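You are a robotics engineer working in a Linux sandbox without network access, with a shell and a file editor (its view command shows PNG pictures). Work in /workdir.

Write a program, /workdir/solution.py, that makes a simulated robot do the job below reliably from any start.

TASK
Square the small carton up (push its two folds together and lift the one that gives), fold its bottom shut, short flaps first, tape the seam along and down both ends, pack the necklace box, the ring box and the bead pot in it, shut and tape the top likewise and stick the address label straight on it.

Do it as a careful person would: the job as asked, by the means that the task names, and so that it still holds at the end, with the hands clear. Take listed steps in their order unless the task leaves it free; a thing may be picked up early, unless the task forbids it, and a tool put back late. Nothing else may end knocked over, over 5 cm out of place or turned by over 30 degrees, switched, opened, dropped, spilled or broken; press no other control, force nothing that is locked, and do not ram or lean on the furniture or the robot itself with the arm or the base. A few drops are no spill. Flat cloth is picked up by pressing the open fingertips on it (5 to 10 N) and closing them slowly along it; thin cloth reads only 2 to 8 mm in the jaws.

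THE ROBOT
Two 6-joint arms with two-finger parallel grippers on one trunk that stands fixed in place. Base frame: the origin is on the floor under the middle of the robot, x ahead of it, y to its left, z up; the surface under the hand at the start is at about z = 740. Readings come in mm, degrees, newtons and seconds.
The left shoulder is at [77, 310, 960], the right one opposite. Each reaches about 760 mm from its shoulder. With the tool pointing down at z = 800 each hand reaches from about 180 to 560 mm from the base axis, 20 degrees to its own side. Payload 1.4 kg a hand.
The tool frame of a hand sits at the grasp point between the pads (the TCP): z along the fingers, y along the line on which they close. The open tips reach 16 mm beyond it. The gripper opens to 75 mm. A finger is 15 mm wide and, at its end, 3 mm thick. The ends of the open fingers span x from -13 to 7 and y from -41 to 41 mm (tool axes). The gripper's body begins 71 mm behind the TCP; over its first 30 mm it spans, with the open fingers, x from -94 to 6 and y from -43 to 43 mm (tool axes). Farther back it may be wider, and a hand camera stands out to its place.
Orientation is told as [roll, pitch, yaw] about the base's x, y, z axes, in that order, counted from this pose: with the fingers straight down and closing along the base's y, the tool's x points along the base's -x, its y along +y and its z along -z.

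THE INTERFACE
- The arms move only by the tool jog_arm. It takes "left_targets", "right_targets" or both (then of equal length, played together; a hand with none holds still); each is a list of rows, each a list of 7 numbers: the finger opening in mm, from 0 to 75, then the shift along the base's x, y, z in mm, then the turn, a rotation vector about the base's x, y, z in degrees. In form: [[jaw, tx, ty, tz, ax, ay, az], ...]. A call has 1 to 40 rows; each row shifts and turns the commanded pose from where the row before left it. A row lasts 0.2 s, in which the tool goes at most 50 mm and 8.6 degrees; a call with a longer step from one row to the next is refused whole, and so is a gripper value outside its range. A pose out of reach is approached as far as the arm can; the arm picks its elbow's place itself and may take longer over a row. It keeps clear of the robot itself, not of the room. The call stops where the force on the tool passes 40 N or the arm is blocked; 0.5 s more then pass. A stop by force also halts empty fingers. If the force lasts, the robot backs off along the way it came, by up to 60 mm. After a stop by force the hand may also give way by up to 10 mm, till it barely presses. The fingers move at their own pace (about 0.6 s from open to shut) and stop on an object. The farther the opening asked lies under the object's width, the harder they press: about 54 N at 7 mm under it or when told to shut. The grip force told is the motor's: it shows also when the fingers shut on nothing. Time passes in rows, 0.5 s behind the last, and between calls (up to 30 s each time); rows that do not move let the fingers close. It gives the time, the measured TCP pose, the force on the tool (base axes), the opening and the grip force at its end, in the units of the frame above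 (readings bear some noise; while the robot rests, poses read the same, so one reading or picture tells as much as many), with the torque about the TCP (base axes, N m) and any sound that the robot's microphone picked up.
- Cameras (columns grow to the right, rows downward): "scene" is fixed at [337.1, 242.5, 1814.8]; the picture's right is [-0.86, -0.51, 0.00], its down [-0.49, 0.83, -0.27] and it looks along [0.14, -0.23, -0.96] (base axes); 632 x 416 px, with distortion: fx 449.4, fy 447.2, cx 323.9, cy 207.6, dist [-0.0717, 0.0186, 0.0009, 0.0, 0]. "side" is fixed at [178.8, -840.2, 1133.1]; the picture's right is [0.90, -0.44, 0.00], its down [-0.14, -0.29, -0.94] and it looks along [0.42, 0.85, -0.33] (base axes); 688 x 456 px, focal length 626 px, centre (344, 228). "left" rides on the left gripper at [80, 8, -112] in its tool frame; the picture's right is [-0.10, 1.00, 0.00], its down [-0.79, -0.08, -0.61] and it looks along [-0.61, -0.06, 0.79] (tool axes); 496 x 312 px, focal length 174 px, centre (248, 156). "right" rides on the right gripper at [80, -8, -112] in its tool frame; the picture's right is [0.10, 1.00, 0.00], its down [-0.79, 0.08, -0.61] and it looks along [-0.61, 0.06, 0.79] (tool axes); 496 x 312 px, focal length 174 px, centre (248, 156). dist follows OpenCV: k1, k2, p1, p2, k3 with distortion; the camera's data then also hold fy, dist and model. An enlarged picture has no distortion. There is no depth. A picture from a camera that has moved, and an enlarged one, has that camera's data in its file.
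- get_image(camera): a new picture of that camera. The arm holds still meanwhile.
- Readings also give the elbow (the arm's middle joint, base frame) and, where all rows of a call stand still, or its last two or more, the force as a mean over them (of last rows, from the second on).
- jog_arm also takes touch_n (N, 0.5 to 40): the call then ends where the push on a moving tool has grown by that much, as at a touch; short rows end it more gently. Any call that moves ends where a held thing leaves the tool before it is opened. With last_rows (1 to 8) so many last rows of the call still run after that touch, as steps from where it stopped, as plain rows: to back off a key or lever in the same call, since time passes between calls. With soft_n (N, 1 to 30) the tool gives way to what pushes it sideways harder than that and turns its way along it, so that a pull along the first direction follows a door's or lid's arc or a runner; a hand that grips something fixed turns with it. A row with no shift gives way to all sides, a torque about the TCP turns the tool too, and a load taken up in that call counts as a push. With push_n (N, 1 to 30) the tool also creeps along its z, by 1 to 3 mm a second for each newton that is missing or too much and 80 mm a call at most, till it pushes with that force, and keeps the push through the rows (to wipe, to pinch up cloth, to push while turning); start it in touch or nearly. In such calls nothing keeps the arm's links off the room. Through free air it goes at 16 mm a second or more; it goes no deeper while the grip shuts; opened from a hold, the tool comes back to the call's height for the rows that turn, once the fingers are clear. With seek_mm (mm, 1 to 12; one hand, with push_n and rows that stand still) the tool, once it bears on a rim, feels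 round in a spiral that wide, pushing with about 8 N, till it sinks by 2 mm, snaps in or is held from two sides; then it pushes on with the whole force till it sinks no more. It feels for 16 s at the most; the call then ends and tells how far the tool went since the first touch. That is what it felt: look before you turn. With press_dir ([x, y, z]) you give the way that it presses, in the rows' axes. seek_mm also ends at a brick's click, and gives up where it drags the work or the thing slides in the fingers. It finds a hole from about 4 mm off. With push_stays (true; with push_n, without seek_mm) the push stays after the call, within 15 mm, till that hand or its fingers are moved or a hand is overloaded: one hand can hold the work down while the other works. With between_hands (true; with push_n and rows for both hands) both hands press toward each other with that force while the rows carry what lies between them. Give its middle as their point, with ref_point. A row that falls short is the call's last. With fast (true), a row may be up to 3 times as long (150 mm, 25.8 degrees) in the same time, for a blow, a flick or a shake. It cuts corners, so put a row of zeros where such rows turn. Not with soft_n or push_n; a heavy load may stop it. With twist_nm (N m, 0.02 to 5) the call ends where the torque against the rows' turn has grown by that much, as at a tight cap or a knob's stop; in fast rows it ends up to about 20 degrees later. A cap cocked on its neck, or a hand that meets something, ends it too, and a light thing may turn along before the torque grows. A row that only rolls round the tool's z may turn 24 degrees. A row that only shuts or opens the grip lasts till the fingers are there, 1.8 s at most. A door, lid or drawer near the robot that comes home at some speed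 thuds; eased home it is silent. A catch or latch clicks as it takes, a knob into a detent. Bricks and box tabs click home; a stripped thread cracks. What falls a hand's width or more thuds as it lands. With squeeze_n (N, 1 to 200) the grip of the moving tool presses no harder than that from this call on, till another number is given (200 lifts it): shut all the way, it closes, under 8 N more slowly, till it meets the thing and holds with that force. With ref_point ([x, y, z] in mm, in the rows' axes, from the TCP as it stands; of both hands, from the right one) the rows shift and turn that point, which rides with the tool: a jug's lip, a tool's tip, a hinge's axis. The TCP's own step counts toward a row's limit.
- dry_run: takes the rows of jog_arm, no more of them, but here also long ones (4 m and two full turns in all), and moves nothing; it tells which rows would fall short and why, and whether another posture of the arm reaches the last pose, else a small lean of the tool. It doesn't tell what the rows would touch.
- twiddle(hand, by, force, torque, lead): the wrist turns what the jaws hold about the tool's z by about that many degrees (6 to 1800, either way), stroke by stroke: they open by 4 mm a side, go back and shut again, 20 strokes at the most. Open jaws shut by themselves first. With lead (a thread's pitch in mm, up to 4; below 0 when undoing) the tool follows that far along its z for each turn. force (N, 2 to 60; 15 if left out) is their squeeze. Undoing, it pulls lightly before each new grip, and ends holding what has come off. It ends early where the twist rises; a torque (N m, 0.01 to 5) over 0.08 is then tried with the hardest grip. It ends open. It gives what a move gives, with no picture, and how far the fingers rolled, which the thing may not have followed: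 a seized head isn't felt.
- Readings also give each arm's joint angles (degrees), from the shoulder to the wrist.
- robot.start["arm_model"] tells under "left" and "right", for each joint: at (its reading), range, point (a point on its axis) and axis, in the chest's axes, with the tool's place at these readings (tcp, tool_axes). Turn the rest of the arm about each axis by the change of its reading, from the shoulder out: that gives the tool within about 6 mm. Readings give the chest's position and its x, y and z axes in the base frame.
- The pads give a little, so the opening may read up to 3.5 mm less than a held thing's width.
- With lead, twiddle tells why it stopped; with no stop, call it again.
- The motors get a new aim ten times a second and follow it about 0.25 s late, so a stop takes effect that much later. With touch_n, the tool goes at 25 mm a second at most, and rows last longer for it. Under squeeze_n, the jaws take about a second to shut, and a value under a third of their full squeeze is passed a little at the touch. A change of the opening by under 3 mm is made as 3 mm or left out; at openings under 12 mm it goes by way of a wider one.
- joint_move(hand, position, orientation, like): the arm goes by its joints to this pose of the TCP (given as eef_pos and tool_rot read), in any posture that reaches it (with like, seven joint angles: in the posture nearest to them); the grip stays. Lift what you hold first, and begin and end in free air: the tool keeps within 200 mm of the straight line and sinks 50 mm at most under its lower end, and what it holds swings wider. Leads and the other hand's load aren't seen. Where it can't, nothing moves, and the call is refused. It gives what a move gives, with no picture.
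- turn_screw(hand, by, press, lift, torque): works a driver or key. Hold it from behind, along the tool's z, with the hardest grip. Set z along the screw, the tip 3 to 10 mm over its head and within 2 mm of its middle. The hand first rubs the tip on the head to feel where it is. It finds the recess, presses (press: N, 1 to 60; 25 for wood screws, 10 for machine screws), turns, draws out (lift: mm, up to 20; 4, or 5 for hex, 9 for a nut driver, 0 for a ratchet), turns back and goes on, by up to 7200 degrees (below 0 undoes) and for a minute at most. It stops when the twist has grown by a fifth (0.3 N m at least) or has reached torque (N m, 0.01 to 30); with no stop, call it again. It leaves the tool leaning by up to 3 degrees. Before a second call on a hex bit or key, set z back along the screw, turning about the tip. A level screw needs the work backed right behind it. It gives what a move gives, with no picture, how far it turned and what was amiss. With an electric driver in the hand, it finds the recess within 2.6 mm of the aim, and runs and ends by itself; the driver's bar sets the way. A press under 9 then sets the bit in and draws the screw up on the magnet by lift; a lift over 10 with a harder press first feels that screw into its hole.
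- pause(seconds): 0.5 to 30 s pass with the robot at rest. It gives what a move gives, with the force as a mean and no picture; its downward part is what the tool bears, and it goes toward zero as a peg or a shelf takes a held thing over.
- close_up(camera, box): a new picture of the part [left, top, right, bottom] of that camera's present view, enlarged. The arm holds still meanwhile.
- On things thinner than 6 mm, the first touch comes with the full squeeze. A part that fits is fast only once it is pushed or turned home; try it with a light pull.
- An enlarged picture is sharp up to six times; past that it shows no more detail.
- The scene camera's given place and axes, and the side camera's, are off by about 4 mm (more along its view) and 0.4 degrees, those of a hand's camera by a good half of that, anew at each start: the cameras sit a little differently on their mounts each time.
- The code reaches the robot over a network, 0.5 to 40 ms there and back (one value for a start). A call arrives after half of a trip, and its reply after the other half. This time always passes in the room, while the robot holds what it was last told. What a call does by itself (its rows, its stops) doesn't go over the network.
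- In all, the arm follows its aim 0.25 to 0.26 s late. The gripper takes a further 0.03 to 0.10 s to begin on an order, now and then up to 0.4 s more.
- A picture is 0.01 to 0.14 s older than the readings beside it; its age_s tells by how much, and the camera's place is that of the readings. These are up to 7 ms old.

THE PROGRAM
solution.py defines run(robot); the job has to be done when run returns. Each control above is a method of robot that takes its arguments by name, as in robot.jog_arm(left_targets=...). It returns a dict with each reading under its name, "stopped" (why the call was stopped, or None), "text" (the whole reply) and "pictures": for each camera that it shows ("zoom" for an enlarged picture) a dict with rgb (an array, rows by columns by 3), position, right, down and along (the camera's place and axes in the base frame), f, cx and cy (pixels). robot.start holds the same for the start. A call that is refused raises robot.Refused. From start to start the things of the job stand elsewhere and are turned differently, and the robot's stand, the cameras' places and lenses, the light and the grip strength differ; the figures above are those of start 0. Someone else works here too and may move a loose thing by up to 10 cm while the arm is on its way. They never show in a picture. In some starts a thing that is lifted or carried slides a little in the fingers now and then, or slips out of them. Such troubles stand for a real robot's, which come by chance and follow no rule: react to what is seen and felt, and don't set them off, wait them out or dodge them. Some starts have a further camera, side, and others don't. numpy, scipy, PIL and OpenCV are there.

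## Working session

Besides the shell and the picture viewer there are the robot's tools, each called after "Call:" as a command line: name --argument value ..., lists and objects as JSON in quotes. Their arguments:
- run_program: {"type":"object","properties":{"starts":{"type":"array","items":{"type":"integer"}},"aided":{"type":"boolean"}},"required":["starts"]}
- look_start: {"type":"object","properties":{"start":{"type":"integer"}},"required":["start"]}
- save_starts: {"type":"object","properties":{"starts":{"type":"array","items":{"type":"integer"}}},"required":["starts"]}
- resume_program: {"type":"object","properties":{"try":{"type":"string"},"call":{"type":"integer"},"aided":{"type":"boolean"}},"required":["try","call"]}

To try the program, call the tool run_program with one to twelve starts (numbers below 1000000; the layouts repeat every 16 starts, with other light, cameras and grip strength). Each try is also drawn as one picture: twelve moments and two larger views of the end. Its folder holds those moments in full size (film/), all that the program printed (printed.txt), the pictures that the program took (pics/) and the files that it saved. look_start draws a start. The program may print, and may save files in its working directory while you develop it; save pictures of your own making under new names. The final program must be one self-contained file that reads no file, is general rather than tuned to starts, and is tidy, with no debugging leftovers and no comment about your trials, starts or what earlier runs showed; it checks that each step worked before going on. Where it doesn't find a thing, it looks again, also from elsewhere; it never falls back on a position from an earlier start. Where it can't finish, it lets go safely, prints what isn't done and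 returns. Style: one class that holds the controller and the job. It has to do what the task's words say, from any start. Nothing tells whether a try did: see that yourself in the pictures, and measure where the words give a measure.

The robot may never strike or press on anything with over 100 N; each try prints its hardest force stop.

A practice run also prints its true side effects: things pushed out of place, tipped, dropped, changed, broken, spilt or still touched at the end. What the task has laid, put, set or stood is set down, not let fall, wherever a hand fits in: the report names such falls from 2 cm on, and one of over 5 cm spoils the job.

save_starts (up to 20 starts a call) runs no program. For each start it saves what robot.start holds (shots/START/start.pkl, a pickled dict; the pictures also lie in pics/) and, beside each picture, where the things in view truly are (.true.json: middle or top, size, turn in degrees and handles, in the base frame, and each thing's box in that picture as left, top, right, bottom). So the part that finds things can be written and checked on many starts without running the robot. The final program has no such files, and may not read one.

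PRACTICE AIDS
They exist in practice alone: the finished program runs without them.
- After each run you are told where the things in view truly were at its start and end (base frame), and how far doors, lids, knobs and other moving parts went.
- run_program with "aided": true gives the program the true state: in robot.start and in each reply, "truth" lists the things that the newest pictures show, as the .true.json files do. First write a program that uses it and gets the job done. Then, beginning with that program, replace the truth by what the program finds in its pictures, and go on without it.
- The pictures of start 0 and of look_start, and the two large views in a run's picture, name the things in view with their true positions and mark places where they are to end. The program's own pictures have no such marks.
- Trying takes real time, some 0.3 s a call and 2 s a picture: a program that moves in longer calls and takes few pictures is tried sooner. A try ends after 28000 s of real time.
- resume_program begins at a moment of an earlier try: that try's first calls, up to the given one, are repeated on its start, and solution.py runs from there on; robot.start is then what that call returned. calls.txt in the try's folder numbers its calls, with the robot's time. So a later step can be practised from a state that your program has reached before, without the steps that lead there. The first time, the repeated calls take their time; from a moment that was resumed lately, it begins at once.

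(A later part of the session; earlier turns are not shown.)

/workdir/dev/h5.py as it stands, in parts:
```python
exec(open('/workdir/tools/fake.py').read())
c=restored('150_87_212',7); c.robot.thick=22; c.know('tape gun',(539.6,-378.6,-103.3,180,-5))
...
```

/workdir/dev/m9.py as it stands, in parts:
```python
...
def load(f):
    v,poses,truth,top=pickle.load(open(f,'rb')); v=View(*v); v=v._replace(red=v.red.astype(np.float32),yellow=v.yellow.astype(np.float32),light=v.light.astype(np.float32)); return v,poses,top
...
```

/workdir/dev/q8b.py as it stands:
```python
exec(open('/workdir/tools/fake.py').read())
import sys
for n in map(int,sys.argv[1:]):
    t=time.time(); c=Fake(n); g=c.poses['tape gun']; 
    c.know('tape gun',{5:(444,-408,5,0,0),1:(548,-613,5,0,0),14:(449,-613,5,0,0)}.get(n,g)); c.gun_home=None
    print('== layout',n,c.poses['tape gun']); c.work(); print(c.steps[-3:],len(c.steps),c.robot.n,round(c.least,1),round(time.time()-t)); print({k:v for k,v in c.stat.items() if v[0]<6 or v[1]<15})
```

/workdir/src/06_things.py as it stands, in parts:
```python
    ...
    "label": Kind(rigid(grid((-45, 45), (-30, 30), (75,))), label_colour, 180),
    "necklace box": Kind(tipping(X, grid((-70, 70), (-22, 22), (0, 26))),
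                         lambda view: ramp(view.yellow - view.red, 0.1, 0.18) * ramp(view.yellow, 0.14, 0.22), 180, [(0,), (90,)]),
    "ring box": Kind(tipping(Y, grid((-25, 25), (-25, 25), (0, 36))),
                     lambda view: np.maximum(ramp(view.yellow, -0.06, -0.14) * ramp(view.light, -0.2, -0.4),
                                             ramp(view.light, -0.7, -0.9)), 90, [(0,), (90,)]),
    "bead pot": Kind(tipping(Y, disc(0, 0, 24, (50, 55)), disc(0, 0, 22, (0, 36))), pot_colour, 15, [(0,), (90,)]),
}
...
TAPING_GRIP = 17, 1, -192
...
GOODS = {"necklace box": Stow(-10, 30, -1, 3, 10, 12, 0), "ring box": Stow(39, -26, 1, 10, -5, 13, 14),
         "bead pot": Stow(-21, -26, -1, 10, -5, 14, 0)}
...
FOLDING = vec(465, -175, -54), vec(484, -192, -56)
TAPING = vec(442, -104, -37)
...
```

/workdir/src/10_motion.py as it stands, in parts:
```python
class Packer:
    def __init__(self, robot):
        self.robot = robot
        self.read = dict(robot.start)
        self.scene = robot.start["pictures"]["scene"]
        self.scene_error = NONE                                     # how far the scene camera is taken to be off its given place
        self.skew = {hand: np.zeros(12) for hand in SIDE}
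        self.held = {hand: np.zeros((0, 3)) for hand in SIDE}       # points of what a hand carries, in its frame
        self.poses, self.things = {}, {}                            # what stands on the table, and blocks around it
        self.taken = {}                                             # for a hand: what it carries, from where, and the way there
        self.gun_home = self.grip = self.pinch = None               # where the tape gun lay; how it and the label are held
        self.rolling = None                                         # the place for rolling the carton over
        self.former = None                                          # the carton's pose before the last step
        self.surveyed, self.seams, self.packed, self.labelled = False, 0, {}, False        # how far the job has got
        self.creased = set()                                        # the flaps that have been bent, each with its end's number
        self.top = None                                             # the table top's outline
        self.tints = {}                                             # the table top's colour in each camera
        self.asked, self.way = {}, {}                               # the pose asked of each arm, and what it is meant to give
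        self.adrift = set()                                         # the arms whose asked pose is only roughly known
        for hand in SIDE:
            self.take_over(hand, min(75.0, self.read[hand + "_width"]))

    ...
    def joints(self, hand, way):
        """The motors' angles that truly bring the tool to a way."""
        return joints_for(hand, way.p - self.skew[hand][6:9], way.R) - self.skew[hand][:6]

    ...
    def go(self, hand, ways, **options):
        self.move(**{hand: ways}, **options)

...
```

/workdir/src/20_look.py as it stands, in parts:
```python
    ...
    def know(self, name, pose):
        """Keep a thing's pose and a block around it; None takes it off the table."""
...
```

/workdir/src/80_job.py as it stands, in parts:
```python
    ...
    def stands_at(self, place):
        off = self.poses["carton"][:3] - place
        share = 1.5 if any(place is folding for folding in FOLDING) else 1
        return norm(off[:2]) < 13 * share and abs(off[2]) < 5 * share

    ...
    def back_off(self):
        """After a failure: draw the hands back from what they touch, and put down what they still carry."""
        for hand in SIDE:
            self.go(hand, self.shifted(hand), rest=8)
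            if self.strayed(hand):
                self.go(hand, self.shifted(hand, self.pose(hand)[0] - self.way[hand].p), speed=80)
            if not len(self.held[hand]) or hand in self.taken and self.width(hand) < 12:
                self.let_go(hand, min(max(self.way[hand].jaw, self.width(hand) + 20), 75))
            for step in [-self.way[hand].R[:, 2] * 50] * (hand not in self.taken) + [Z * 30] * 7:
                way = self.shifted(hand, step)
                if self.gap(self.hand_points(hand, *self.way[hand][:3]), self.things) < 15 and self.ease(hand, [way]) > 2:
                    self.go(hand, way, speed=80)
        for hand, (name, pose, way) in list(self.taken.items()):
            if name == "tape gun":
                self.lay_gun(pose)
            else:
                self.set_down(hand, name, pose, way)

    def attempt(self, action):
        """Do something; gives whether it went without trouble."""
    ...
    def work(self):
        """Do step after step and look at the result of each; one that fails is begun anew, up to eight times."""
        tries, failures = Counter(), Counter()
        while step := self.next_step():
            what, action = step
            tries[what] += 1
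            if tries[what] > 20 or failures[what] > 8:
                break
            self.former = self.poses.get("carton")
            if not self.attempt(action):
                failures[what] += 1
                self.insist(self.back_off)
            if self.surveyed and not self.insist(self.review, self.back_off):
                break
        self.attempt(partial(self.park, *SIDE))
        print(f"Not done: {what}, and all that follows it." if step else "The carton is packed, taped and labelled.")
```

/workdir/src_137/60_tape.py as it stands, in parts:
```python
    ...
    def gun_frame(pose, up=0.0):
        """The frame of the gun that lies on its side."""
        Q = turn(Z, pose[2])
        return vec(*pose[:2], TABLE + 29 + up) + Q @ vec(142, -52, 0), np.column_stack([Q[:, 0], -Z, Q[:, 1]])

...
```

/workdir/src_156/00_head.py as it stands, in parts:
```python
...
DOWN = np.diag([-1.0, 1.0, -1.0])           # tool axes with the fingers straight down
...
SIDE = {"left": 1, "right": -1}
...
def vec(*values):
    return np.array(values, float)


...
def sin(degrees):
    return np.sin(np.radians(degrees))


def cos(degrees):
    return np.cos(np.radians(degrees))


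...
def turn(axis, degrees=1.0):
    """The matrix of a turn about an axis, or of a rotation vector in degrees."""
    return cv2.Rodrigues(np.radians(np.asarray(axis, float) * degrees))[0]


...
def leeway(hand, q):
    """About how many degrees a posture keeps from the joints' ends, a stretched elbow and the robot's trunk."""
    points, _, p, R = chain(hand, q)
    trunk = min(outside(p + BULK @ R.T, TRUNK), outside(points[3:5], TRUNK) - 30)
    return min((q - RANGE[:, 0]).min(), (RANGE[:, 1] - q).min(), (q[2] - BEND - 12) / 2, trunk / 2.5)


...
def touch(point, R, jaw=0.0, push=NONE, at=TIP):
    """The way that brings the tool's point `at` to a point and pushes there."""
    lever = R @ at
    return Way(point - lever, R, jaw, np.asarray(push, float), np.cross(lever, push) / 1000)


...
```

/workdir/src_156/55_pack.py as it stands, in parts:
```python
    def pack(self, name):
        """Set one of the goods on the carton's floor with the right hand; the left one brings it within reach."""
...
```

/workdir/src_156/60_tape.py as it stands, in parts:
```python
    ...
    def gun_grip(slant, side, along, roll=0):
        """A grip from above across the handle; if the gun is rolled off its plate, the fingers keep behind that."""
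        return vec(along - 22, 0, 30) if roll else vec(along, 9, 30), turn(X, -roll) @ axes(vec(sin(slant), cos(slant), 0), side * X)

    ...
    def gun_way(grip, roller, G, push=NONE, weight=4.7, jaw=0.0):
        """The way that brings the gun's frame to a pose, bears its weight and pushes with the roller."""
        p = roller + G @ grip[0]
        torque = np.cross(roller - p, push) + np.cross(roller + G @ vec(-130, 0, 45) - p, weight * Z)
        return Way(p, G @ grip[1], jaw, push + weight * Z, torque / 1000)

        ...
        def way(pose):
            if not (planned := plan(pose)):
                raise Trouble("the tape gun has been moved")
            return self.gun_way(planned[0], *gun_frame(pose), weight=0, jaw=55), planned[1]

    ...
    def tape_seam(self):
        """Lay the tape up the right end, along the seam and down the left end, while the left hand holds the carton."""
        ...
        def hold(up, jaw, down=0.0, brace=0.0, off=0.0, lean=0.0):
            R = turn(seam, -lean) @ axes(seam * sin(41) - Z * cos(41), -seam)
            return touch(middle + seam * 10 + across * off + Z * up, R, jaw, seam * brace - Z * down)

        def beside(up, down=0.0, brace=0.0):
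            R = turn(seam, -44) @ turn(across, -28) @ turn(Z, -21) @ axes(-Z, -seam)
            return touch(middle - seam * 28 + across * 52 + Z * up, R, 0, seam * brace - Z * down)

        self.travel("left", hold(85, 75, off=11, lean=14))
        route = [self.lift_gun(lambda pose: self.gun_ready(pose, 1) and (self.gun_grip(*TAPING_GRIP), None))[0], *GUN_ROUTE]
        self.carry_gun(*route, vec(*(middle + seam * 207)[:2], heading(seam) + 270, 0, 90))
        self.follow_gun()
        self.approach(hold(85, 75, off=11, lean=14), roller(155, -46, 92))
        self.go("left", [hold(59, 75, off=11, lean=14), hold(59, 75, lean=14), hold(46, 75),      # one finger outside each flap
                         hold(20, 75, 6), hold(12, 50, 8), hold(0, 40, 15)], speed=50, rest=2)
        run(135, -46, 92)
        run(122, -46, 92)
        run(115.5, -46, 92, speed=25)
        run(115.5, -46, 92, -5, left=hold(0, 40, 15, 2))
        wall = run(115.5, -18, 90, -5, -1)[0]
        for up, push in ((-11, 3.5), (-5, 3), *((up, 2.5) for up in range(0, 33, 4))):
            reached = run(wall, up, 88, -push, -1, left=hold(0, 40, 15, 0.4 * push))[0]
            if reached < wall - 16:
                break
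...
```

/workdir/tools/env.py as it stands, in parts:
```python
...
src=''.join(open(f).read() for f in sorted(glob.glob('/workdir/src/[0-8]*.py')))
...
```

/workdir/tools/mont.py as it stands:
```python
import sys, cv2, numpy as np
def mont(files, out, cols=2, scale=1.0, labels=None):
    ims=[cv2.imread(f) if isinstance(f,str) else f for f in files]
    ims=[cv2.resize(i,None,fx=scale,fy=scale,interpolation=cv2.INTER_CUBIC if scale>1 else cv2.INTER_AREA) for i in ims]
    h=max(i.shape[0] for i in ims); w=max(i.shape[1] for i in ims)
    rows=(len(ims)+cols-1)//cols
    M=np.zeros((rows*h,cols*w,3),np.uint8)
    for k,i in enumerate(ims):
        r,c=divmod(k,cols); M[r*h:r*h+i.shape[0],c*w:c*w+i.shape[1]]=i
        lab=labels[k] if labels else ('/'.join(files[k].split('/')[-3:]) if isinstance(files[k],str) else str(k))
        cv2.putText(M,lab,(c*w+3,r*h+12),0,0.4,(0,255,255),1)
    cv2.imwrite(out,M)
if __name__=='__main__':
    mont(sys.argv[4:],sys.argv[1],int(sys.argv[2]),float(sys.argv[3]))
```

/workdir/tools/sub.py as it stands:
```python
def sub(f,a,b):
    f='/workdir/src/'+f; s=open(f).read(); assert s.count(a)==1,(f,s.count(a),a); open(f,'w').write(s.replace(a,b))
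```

```bash
cd /workdir; cut -c1-250 runs/157_start92/log.txt; python3 tools/mont.py view/a.png 4 0.6 $(ls runs/157_start92/pics/*zoom*.png | tail -8)
```

```text
STEP #349 711s tape the bottom
seen tape gun [ 459.1 -558.5   41.3    0.     0. ] 0.02
#353  r tip=[ 439.2 -606.9  804.7] err=[-0.4 -2.   5. ] dr=0.4 F=[0.2 0.7 0.3] want=[0. 0. 0.] w=55.0 q=[-51.  53.  69.  56.  75.  86.]
    wall 88.7 bot 87 86 41 32 top -1 None 0 1 [ 457.6 -100.5 1001.2] [ 439.2 -606.9  804.7] [(1, 1), (5, 1)]
#355  r tip=[ 440.  -606.5  788.2] err=[ 0.4 -1.5  3.5] dr=0.3 F=[-0.2 -0.2 -0.4] want=[0. 0. 0.] w=55.0 q=[-50.  55.  70.  54.  75.  86.]
    wall 88.7 bot 87 86 41 32 top -1 None 0 1 [ 457.7 -100.5 1001.2] [ 440.  -606.5  788.2] [(1, 1), (4, 0)]
#357  r tip=[ 439.3 -605.4  785. ] err=[ 0.1 -2.   3.8] dr=0.3 F=[ 1.  -0.2 -0.7] want=[0. 0. 0.] w=55.0 q=[-50.  55.  71.  53.  75.  86.]
    wall 88.7 bot 87 86 41 32 top -1 None 0 1 [ 457.7 -100.5 1001.2] [ 439.3 -605.4  785. ] [(1, 1), (4, 1)]
seen tape gun [ 458.5 -557.6   41.5    0.     0. ] 0.01
#360  r tip=[ 439.4 -604.9  747.4] err=[ 0.2 -1.5  6.2] dr=0.4 F=[ 0.7 -1.1 -1.4] want=[0. 0. 0.] w=55.0 q=[-50.  59.  73.  47.  75.  86.]
    wall 88.7 bot 87 86 41 32 top -1 None 0 1 [ 457.7 -100.6 1001.2] [ 439.4 -604.9  747.4] [(1, 2), (6, 2)]
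#362  r tip=[ 440.1 -606.   747.4] err=[ 0.9 -2.6  6.2] dr=0.8 F=[ 0.1  0.3 -2.8] want=[0. 0. 0.] w=22.0 q=[-50.  59.  73.  47.  74.  86.]
    wall 88.7 bot 87 86 41 32 top -1 None 0 1 [ 457.7 -100.6 1001.2] [ 440.1 -606.   747.4] [(1, 2), (7, 3)]
#364  r tip=[ 440.2 -606.2  747.4] err=[ 1.  -2.8  6.2] dr=0.7 F=[-0.6  0.4 -3. ] want=[0. 0. 0.] w=21.8 q=[-50.  59.  72.  47.  74.  86.]
    wall 88.7 bot 87 86 41 32 top -1 None 0 1 [ 457.8 -100.6 1001.2] [ 440.2 -606.2  747.4] [(1, 1), (7, 3)]
      t#365 took tape gun 21.8 53.1
#366  r tip=[ 440.8 -606.9  776. ] err=[ 0.7 -0.8 -1.4] dr=0.5 F=[-2.4  2.9  5.2] want=[0.  0.  4.7] w=21.8 q=[-51.  56.  70.  52.  74.  86.]
    wall 88.7 bot 87 86 41 32 top -1 None 0 1 [ 457.8 -100.6 1001.2] [ 440.8 -606.9  776. ] [(1, 0), (25, 6)]
      t#in hand [ 0.1 -1.3  2.7 -0.  -0.6  1.4] 0.02 [-0.6 -3.3 -4.8]
confirm 0
#373  l tip=[ 458.8 -102.1  970.8] err=[ 0.7 -0.6 -3.7] dr=0.4 F=[-1.7  1.2 -0.7] want=[0. 0. 0.] w=74.9 q=[41. 39. 60. 42. 79. 12.]
    wall 88.7 bot 87 86 41 34 top -1 1 0 1 [ 458.8 -102.1  970.8] [ 609.9 -200.3 1059.2] [(4, 2), (35, 4)]
#375  l tip=[ 453.8 -107.7  971. ] err=[ 2.3  2.5 -3.5] dr=0.3 F=[ 0.1 -0.5  0.9] want=[0. 0. 0.] w=75.0 q=[41. 39. 61. 42. 80. 13.]
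    wall 88.8 bot 87 87 41 37 top -1 1 0 1 [ 453.8 -107.7  971. ] [ 609.9 -200.3 1059.2] [(5, 1), (35, 4)]
#377  l tip=[ 453.3 -111.1  966.2] err=[ 1.8 -0.8  4.7] dr=0.7 F=[ 0.5 -1.6  1. ] want=[0. 0. 0.] w=74.9 q=[46. 40. 58. 44. 93.  7.]
    wall 88.8 bot 87 87 41 37 top -1 1 0 1 [ 453.3 -111.1  966.2] [ 610.  -200.4 1059.2] [(5, 2), (35, 5)]
#379  l tip=[ 452.3 -109.9  938.7] err=[0.8 0.4 3.2] dr=0.5 F=[-0.3  0.6 -5.8] want=[ 0.  0. -6.] w=75.0 q=[46. 40. 65. 38. 93.  7.]
    wall 89.2 bot 88 88 60 59 top -1 1 0 1 [ 452.3 -109.9  938.7] [ 610.  -200.5 1059.3] [(48, 6), (35, 4)]
#381  l tip=[ 452.3 -108.9  931.5] err=[0.9 1.3 4. ] dr=0.5 F=[-0.1 -0.5 -8.8] want=[ 0.  0. -8.] w=49.8 q=[46. 40. 66. 37. 94.  7.]
    wall 89.2 bot 89 89 74 73 top -1 1 0 1 [ 452.3 -108.9  931.5] [ 610.  -200.5 1059.4] [(63, 9), (35, 5)]
#383  l tip=[ 450.2 -107.3  915.3] err=[-1.2  3.  -0.2] dr=0.7 F=[  0.8  -2.  -14.9] want=[  0.   0. -15.] w=39.4 q=[47. 40. 70. 34. 94.  7.]
    wall 89.2 bot 90 90 90 90 top -1 1 1 1 [ 450.2 -107.3  915.3] [ 610.  -200.5 1059.5] [(103, 15), (35, 5)]
      t#in hand [-0.2 -2.5  2.9 -0.2 -0.4  2. ] 0.01 [-0.3 -4.1 -4.3]
#386  r tip=[ 593.3 -190.1 1058.1] err=[ 0.8 -0.5  2. ] dr=0.7 F=[-1.  -0.2  2.7] want=[0.  0.  4.7] w=21.8 q=[ -2.  20.  89.   8.  39. -23.]
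    wall 89.2 bot 90 90 90 90 top -1 1 1 1 [ 450.3 -107.3  915.3] [ 593.3 -190.1 1058.1] [(103, 14), (36, 3)]
END cpu 1.48
```

View /workdir/view/a.png

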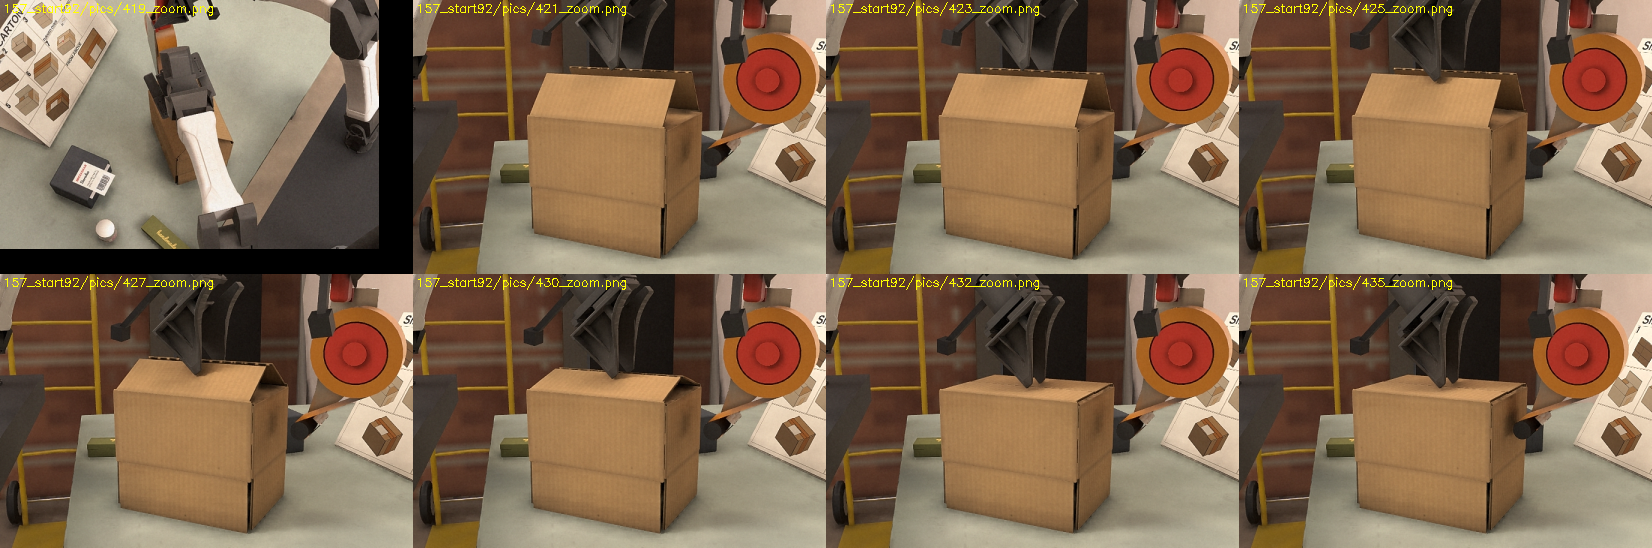

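```bash
cd /workdir; cat > /tmp/e4.py <<'EOF'
exec(open('/workdir/tools/sub.py').read())
sub('60_tape.py','''hold(20, 75, 6), hold(12, 50, 8), hold(0, 40, 15)], speed=50, rest=2)
''','''hold(20, 75, 6), hold(12, 50, 8), hold(0, 40, 11)], speed=50, rest=1)
        self.go("left", hold(0, 40, 15), speed=25, rest=1)
''')
EOF
python3 /tmp/e4.py; cat > dev/mc.py <<'EOF'
exec(open('/workdir/tools/fake.py').read())
import sys
from collections import defaultdict
S=pickle.load(open('/workdir/skews.pkl','rb')); rng=np.random.default_rng(1)
class M(Fake):
    def rec(s,h,w,kind):
        fr=[f for f in traceback.extract_stack() if f.name not in ('move','go','settle','dab','run','let_go','rec','travel','approach','bend')][-1]
        q=s.joints(h,w); sl=leeway(h,q); k=(s.tag,fr.name,fr.lineno,h[0],kind)
        if sl<s.cur.get(k,(99,))[0]: s.cur[k]=(sl,q)
    def travel(s,h,goal,**k): s.rec(h,goal,'GOAL'); s.way[h]=goal
    def approach(s,l,r): s.travel('left',l); s.travel('right',r)
    def park(s,*h): pass
    def move(s,left=None,right=None,**kw):
        for h,ws in (('left',left),('right',right)):
            for w in ([] if ws is None else [ws] if isinstance(ws,Way) else ws): s.rec(h,w,''); s.way[h]=w
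    def pose(s,h): return s.way[h][:2]
    def width(s,h): return s.thick
    def lift_gun(s,plan): s.grip=s.gun_grip(*TAPING_GRIP); return vec(450,-560,30,0,0),None
    def carry_gun(s,*p): s.travel('right',s.gun_way(s.grip,*gun_frame(p[-1],30)))
    def lay_gun(s,*p): pass
    def pick(s,h,n,plan): return vec(0,0,{'necklace box':14,'ring box':23,'bead pot':41}[n])
    def grips(s,*a,**k): return [(9,None)]
c=M(2); c.thick=2.5; res=defaultdict(list); CENTRE=int(sys.argv[1])
for k,sk in S*2:
    by=-np.mean([sk[h][6:9] for h in SIDE],axis=0)*vec(1,1,0)*CENTRE
    for h in SIDE: c.skew[h]=sk[h].copy(); c.skew[h][6:9]+=by
    c.cur={}
    def put(place,share,*rest):
        a=rng.uniform(0,360); r=13*share*np.sqrt(rng.uniform()); c.know('carton',(*(place+vec(r*cos(a),r*sin(a),rng.uniform(-5,5)*share)),*rest))
    for seams in (0,1):
        c.seams=seams; c.tag='BT'[seams]; lo=90*seams
        for f,a in ((c.fold_short,'right'),(c.fold_short,'left'),(c.fold_long,'far'),(c.fold_long,'near')):
            c.way['right']=touch(vec(230,-540,990),turn(Z,-50)@turn(Y,-20)@DOWN,75)
            put(FOLDING[seams],1.5,0,0,0,0,0,0,lo); f(a)
        put(TAPING,1,0,0,85,85,38,38,lo); c.tape_seam()
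    for g in GOODS: put(FOLDING[1],1.5,0,0,0,0,0,0,90); c.pack(g)
    for k,v in c.cur.items(): res[k].append(v)
for k,v in res.items():
    a=np.array([x[0] for x in v])
    if np.percentile(a,5)<2.5: print(k,np.percentile(a,(0,5,25,50)),v[a.argmin()][1].round(), src.split('\n')[k[2]-1].strip()[:70])
EOF
python3 dev/mc.py 0 > /tmp/a.txt & python3 dev/mc.py 1; wait; echo; grep GOAL /tmp/a.txt
```

```text
Traceback (most recent call last):
  File "/workdir/dev/mc.py", line 23, in <module>
    c=M(2); c.thick=2.5; res=defaultdict(list); CENTRE=int(sys.argv[1])
  File "<string>", line 22, in __init__
  File "<string>", line 509, in __init__
  File "<string>", line 548, in take_over
  File "/workdir/dev/mc.py", line 16, in pose
    def pose(s,h): return s.way[h][:2]
                          ~~~~~^^^
KeyError: 'left'
Traceback (most recent call last):
  File "/workdir/dev/mc.py", line 23, in <module>
    c=M(2); c.thick=2.5; res=defaultdict(list); CENTRE=int(sys.argv[1])
  File "<string>", line 22, in __init__
  File "<string>", line 509, in __init__
  File "<string>", line 548, in take_over
  File "/workdir/dev/mc.py", line 16, in pose
    def pose(s,h): return s.way[h][:2]
                          ~~~~~^^^
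KeyError: 'left'
```

```bash
cd /workdir; sed -i 's/def pose(s,h): return s.way\[h\]\[:2\]/def pose(s,h): return s.way[h][:2] if h in s.way else super().pose(h)/' dev/mc.py; python3 dev/mc.py 0 > /tmp/a.txt & python3 dev/mc.py 1; wait; echo; grep GOAL /tmp/a.txt
```

```text
('T', 'fold_long', 1455, 'l', '') [0.5 2.1 4.5 6.5] [ 56.  56. 120. -87. 107. -82.] bend((60, 5), (84, 4.5), rest=2)

('B', 'fold_short', 1408, 'r', 'GOAL') [-6.   1.3  9.2 12.4] [ -1.  54.  14.  93.  64. -38.] self.approach(*ways(-15, gap=18, up=60))
```

```bash
cd /workdir; sed -i 's/if np.percentile(a,5)<2.5:/if a.min()<3:/; s/for k,sk in S\*2:/for k,sk in S*6:/' dev/mc.py; python3 dev/mc.py 1 & python3 dev/q8b.py 1 14; wait
```

```text
('B', 'fold_short', 1408, 'r', 'GOAL') [-3.9  3.9  9.3 12.7] [  2.  51.  18.  86.  69. -36.] self.approach(*ways(-15, gap=18, up=60))
('B', 'fold_short', 1416, 'l', '') [-5.9  3.7  7.8 10.4] [ 53.  57.  14.  82. 111.  97.] self.move(*zip(*[ways(angle, gap=12) for angle in (120, 100, 80, 60, 4
('T', 'fold_long', 1455, 'l', '') [-1.4  2.3  4.5  6.7] [ 63.  57. 117. -83. 121. -85.] bend((60, 5), (84, 4.5), rest=2)
('T', 'pack', 1572, 'r', '') [ 2.6  6.1 10.  13.5] [  17.   17.   88.   55.   94. -115.] self.go("right", self.shifted("right", Z * 12), speed=60)
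('T', 'pack', 1582, 'r', 'GOAL') [ 2.4  5.3  8.8 11.4] [ 6. 42. 48. 86. 72. 54.] self.travel("right", way(*path[0]), upright=True)
('T', 'pack', 1584, 'r', '') [ 3.   6.3  9.6 12.8] [  18.   23.   92.   49.   97. -115.] self.go("right", way(*path[1]), speed=70)
('T', 'pack', 1586, 'r', '') [ 2.9  6.2  9.7 12.7] [  19.   30.   94.   49.  100. -115.] self.go("right", [way(*step) for step in path[2:]], speed=70, rest=1)
('T', 'pack', 1587, 'r', '') [ 2.9  6.3 10.3 14.2] [  19.   41.   98.   40.  103. -115.] self.go("right", way(0, *path[-1][1:])._replace(force=-Z), speed=30, r
('T', 'pack', 1596, 'r', '') [ 2.9  6.3 10.3 14.2] [  19.   41.   98.   40.  103. -115.] self.let_go("right", jaw)
('T', 'pack', 1597, 'r', '') [ 2.4  5.3  8.8 11.4] [ 6. 42. 48. 86. 72. 54.] self.go("right", [way(*step, jaw) for step in path[::-1]], speed=90)
== layout 1 [ 548. -613.    5.    0.    0.]
The carton is packed, taped and labelled.
['tape the top', 'stick the label on', 'put the tape gun back'] 24 437 4.5 65
{'pickr': [9, -11, 'tape gun', 0, 0, array([0., 0., 0., 0., 0., 0.])], 'pickTr': [9, -11, 'tape gun', 0, 0, array([0., 0., 0., 0., 0., 0.])]}
== layout 14 [ 449. -613.    5.    0.    0.]
The carton is packed, taped and labelled.
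['slide the carton to where it can tape the top', 'tape the top', 'stick the label on'] 23 424 5.8 71
{'pickr': [13, -11, 'tape gun', 0, 0, array([0., 0., 0., 0., 0., 0.])], 'pickl': [21, 13, 'label', 0, 0, array([0., 0., 0., 0., 0., 0.])], 'square_upl': [41, 10, 'label', 83, 16, array([ 4.,  2.,  3., 12.,  6.,  3.])], 'bend_overl': [40, 11, 'label', 28, 5, array([1., 2., 0., 3., 1., 1.])], 'carryTl': [15, 6, 'label', 43, 9, array([0., 1., 2., 5., 3., 1.])], 'pickTr': [8, -11, 'tape gun', 0, 0, array([0., 0., 0., 0., 0., 0.])], 'bendTl': [7, 3, 'label', 79, 14, array([0., 3., 2., 9., 1., 1.])]}
```

```bash
cd /workdir; cat > /tmp/e5.py <<'EOF'
exec(open('/workdir/tools/sub.py').read())
sub('80_job.py','''        share = 1.5 if any(place is folding for folding in FOLDING) else 1
''','''        share = 0.8 if self.fussy else 1.5 if any(place is folding for folding in FOLDING) else 1
''')
sub('80_job.py','''            if not self.attempt(action):
                failures[what] += 1
''','''            failed = not self.attempt(action)
            self.fussy = failed and not self.fussy
            if failed:
                failures[what] += 1
''')
sub('10_motion.py','''        self.surveyed, self.seams''','''        self.fussy = False                                          # whether, after a failure, it has to stand more exactly
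        self.surveyed, self.seams''')
sub('80_job.py','''        self.attempt(partial(self.park, *SIDE))
''','''        for hand in SIDE:
            if len(self.held[hand]):
                self.attempt(partial(self.let_go, hand, 75))
        self.attempt(partial(self.park, *SIDE))
''')
EOF
python3 /tmp/e5.py; ./mk.sh dev/go.py; python3 dev/q8b.py 2 | head -3
```

```text
built
== layout 2 [ 520. -520.    5.    0.    0.]
The carton is packed, taped and labelled.
['tape the top', 'stick the label on', 'put the tape gun back'] 24 431 5.7 65
```

Call:
run_program --starts '[103,104,105,106,107,108,109,110,111,112,113,114]' --aided false

```text
start 103: the program ran to its end; ended at 2132 s after 907 calls; force stops 0; side effects: none; picture: runs/158_start103/film.png
truly, at the start (base frame, mm): small carton middle [447.0, -38.0, 742.0], turned 1.0 degrees; necklace box middle [479.0, 248.0, 753.0], turned 76.0 degrees; small carton inside top [447.0, -83.0, 813.0], turned 1.0 degrees; ring box middle [379.0, 146.0, 758.0], turned -175.0 degrees; bead pot middle [358.0, 219.0, 767.0], turned -178.0 degrees; address label middle [604.0, 238.0, 815.0], turned -122.0 degrees; small carton left bottom flap middle [418.0, -121.0, 748.0], turned to 0.0 degrees (shut 90.0, open 0.0); small carton left wall middle [416.0, -39.0, 748.0], turned to 2.0 degrees (shut 90.0, open 0.0); small carton front bottom flap middle [448.0, -124.0, 742.0], turned to 0.0 degrees (shut 90.0, open 0.0); small carton left top flap middle [415.0, 44.0, 748.0], turned to 0.0 degrees (shut 90.0, open 0.0); small carton front top flap middle [445.0, 48.0, 742.0], turned to 0.0 degrees (shut 90.0, open 0.0); small carton back bottom flap middle [588.0, -122.0, 751.0], turned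 to 0.0 degrees (shut 90.0, open 0.0); small carton back wall middle [586.0, -35.0, 751.0], turned to 178.0 degrees (shut 90.0, open 0.0); small carton right bottom flap middle [618.0, -117.0, 744.0], turned to -0.0 degrees (shut 90.0, open 0.0); small carton back top flap middle [585.0, 51.0, 751.0], turned to 0.0 degrees (shut 90.0, open 0.0); label feeder middle [636.0, 217.0, 777.0], turned -122.0 degrees
truly, at the end (base frame, mm): small carton middle [490.0, -48.0, 792.0], turned -37.0 degrees; necklace box middle [458.0, -68.0, 760.0], turned -37.0 degrees; small carton inside top [447.0, -105.0, 748.0], turned -37.0 degrees; ring box middle [455.0, -138.0, 764.0], turned 142.0 degrees; bead pot middle [390.0, -94.0, 771.0], turned -127.0 degrees; address label middle [467.0, -77.0, 845.0], turned -126.0 degrees; red tape gun middle [480.0, -465.0, 769.0], turned 6.0 degrees
truly, parts that move: small carton left bottom flap turns from 90 (shut) to 0 (open) degrees: 0 at the start, 0 to 134 on the way, 89.7 at the end; small carton left wall turns from 90 (shut) to 0 (open) degrees: 2 at the start, 2 to 135 on the way, 89.2 at the end; small carton front bottom flap turns from 90 (shut) to 0 (open) degrees: 0 at the start, -0.9 to 90.3 on the way, 90 at the end; small carton left top flap turns from 90 (shut) to 0 (open) degrees: 0 at the start, -4.6 to 128.8 on the way, 90 at the end; small carton front top flap turns from 90 (shut) to 0 (open) degrees: 0 at the start, -19.8 to 90.3 on the way, 90.3 at the end; small carton back bottom flap turns from 90 (shut) to 0 (open) degrees: 0 at the start, -17.7 to 90.3 on the way, 90 at the end; small carton back wall turns from 90 (shut) to 0 (open) degrees: 178 at the start, 45 to 178 on the way, 90.8 at the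 end; small carton right bottom flap turns from 90 (shut) to 0 (open) degrees: -0 at the start, -0.1 to 131.8 on the way, 89.7 at the end
The carton is packed, taped and labelled.

start 104: the program ran to its end; ended at 1293 s after 659 calls; force stops 0; side effects: none; picture: runs/158_start104/film.png
truly, at the start (base frame, mm): necklace box middle [443.0, 192.0, 753.0], turned -17.0 degrees; small carton inside top [430.0, -180.0, 813.0], turned -90.0 degrees; ring box middle [603.0, -40.0, 758.0], turned 40.0 degrees; bead pot middle [419.0, 3.0, 767.0], turned -1.0 degrees; address label middle [588.0, 80.0, 815.0], turned -90.0 degrees; small carton left bottom flap middle [393.0, -150.0, 748.0], turned to 0.0 degrees (shut 90.0, open 0.0); small carton front bottom flap middle [389.0, -180.0, 742.0], turned to 0.0 degrees (shut 90.0, open 0.0); small carton left wall middle [475.0, -150.0, 748.0], turned to 2.0 degrees (shut 90.0, open 0.0); small carton back bottom flap middle [389.0, -320.0, 751.0], turned to 0.0 degrees (shut 90.0, open 0.0); small carton right bottom flap middle [392.0, -350.0, 744.0], turned to -0.0 degrees (shut 90.0, open 0.0); small carton back wall middle [475.0, -320.0, 751.0], turned to 178.0 degrees (shut 90.0, open 0.0); label feeder middle [626.0, 80.0, 777.0], turned -90.0 degrees; small carton left top flap middle [557.0, -150.0, 748.0], turned to 0.0 degrees (shut 90.0, open 0.0); small carton right wall middle [475.0, -350.0, 744.0], turned to 2.0 degrees (shut 90.0, open 0.0); small carton front top flap middle [561.0, -180.0, 742.0], turned to 0.0 degrees (shut 90.0, open 0.0); small carton back top flap middle [561.0, -320.0, 751.0], turned to 0.0 degrees (shut 90.0, open 0.0)
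truly, at the end (base frame, mm): small carton middle [495.0, -52.0, 792.0], turned -38.0 degrees; necklace box middle [468.0, -77.0, 760.0], turned -36.0 degrees; small carton inside top [451.0, -109.0, 748.0], turned -38.0 degrees; ring box middle [468.0, -150.0, 765.0], turned 52.0 degrees; bead pot middle [425.0, -123.0, 773.0], turned 162.0 degrees; address label middle [471.0, -82.0, 845.0], turned -130.0 degrees; red tape gun middle [494.0, -569.0, 769.0], turned 5.0 degrees
truly, parts that move: small carton left bottom flap turns from 90 (shut) to 0 (open) degrees: 0 at the start, 0 to 136.1 on the way, 89.7 at the end; small carton front bottom flap turns from 90 (shut) to 0 (open) degrees: 0 at the start, -1 to 90.3 on the way, 90 at the end; small carton left wall turns from 90 (shut) to 0 (open) degrees: 2 at the start, 2 to 135 on the way, 89.2 at the end; small carton back bottom flap turns from 90 (shut) to 0 (open) degrees: 0 at the start, -19.1 to 90.3 on the way, 90 at the end; small carton right bottom flap turns from 90 (shut) to 0 (open) degrees: -0 at the start, -0 to 125.4 on the way, 89.7 at the end; small carton back wall turns from 90 (shut) to 0 (open) degrees: 178 at the start, 45 to 178 on the way, 90.8 at the end; small carton left top flap turns from 90 (shut) to 0 (open) degrees: 0 at the start, -1.6 to 132.2 on the way, 89.8 at the end; small carton right wall turns from 90 (shut) to 0 (open) degrees: 2 at the start, 2 to 135 on the way, 89.2 at the end
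The carton is packed, taped and labelled.

start 105: the program ran to its end; ended at 1325 s after 674 calls; force stops 0; side effects: none; picture: runs/158_start105/film.png
truly, at the start (base frame, mm): small carton middle [432.0, -261.0, 742.0], turned -61.0 degrees; necklace box middle [372.0, 102.0, 753.0], turned 171.0 degrees; small carton inside top [393.0, -283.0, 813.0], turned -61.0 degrees; ring box middle [407.0, -34.0, 758.0], turned -20.0 degrees; bead pot middle [523.0, -90.0, 767.0], turned 96.0 degrees; address label middle [583.0, 46.0, 815.0], turned -111.0 degrees; small carton left bottom flap middle [345.0, -275.0, 748.0], turned to 0.0 degrees (shut 90.0, open 0.0); small carton front bottom flap middle [356.0, -303.0, 742.0], turned to 0.0 degrees (shut 90.0, open 0.0); small carton left wall middle [417.0, -235.0, 748.0], turned to 2.0 degrees (shut 90.0, open 0.0); small carton back bottom flap middle [424.0, -425.0, 751.0], turned to 0.0 degrees (shut 90.0, open 0.0); small carton back wall middle [500.0, -383.0, 751.0], turned to 178.0 degrees (shut 90.0, open 0.0); small carton right bottom flap middle [442.0, -450.0, 744.0], turned to -0.0 degrees (shut 90.0, open 0.0); small carton left top flap middle [489.0, -195.0, 748.0], turned to 0.0 degrees (shut 90.0, open 0.0); small carton front top flap middle [507.0, -219.0, 742.0], turned to 0.0 degrees (shut 90.0, open 0.0); small carton right wall middle [514.0, -410.0, 744.0], turned to 2.0 degrees (shut 90.0, open 0.0); small carton back top flap middle [575.0, -341.0, 751.0], turned to 0.0 degrees (shut 90.0, open 0.0)
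truly, at the end (base frame, mm): small carton middle [496.0, -56.0, 792.0], turned -37.0 degrees; necklace box middle [473.0, -81.0, 760.0], turned 145.0 degrees; small carton inside top [453.0, -113.0, 748.0], turned -37.0 degrees; ring box middle [468.0, -153.0, 765.0], turned -38.0 degrees; bead pot middle [425.0, -125.0, 773.0], turned -85.0 degrees; address label middle [470.0, -83.0, 845.0], turned -129.0 degrees; red tape gun middle [438.0, -627.0, 769.0], turned 14.0 degrees
truly, parts that move: small carton left bottom flap turns from 90 (shut) to 0 (open) degrees: 0 at the start, 0 to 137.8 on the way, 89.7 at the end; small carton front bottom flap turns from 90 (shut) to 0 (open) degrees: 0 at the start, 0 to 90.3 on the way, 90 at the end; small carton left wall turns from 90 (shut) to 0 (open) degrees: 2 at the start, 2 to 135 on the way, 89.7 at the end; small carton back bottom flap turns from 90 (shut) to 0 (open) degrees: 0 at the start, -20.1 to 90.3 on the way, 90 at the end; small carton back wall turns from 90 (shut) to 0 (open) degrees: 178 at the start, 45 to 178 on the way, 90.3 at the end; small carton right bottom flap turns from 90 (shut) to 0 (open) degrees: -0 at the start, -0 to 125.4 on the way, 89.7 at the end; small carton left top flap turns from 90 (shut) to 0 (open) degrees: 0 at the start, -1.5 to 133.4 on the way, 90 at the end; small carton front top flap turns from 90 (shut) to 0 (open) degrees: 0 at the start, -17.9 to 90.3 on the way, 90.3 at the end
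The carton is packed, taped and labelled.

start 106: the program ran to its end; ended at 1878 s after 900 calls; force stops 0; side effects: none; picture: runs/158_start106/film.png
truly, at the start (base frame, mm): small carton middle [475.0, -180.0, 742.0], turned -90.0 degrees; necklace box middle [601.0, -38.0, 753.0], turned 9.0 degrees; small carton inside top [430.0, -180.0, 813.0], turned -90.0 degrees; ring box middle [441.0, 187.0, 758.0], turned -140.0 degrees; bead pot middle [342.0, 143.0, 767.0], turned -43.0 degrees; address label middle [588.0, 80.0, 815.0], turned -90.0 degrees; small carton front bottom flap middle [389.0, -180.0, 742.0], turned to 0.0 degrees (shut 90.0, open 0.0); small carton left bottom flap middle [393.0, -150.0, 748.0], turned to 0.0 degrees (shut 90.0, open 0.0); small carton back bottom flap middle [389.0, -320.0, 751.0], turned to 0.0 degrees (shut 90.0, open 0.0); small carton left wall middle [475.0, -150.0, 748.0], turned to 2.0 degrees (shut 90.0, open 0.0); small carton back wall middle [475.0, -320.0, 751.0], turned to 178.0 degrees (shut 90.0, open 0.0); small carton left top flap middle [557.0, -150.0, 748.0], turned to 0.0 degrees (shut 90.0, open 0.0); small carton front top flap middle [561.0, -180.0, 742.0], turned to 0.0 degrees (shut 90.0, open 0.0); small carton back top flap middle [561.0, -320.0, 751.0], turned to 0.0 degrees (shut 90.0, open 0.0); label feeder middle [626.0, 80.0, 777.0], turned -90.0 degrees; red tape gun middle [498.0, -563.0, 769.0], turned 5.0 degrees
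truly, at the end (base frame, mm): small carton middle [525.0, -148.0, 792.0], turned -54.0 degrees; necklace box middle [492.0, -166.0, 760.0], turned -51.0 degrees; small carton inside top [467.0, -190.0, 748.0], turned -54.0 degrees; ring box middle [474.0, -237.0, 765.0], turned 126.0 degrees; bead pot middle [342.0, 143.0, 767.0], turned -43.0 degrees; address label middle [588.0, 80.0, 815.0], turned -90.0 degrees; red tape gun middle [491.0, -563.0, 769.0], turned 32.0 degrees; small carton back top flap middle [409.0, -232.0, 879.0], turned to 1.1 degrees (shut 90.0, open 0.0); small carton back wall middle [409.0, -233.0, 792.0], turned to 90.3 degrees (shut 90.0, open 0.0); small carton right top flap middle [526.0, -273.0, 875.0], turned to 0.0 degrees (shut 90.0, open 0.0)
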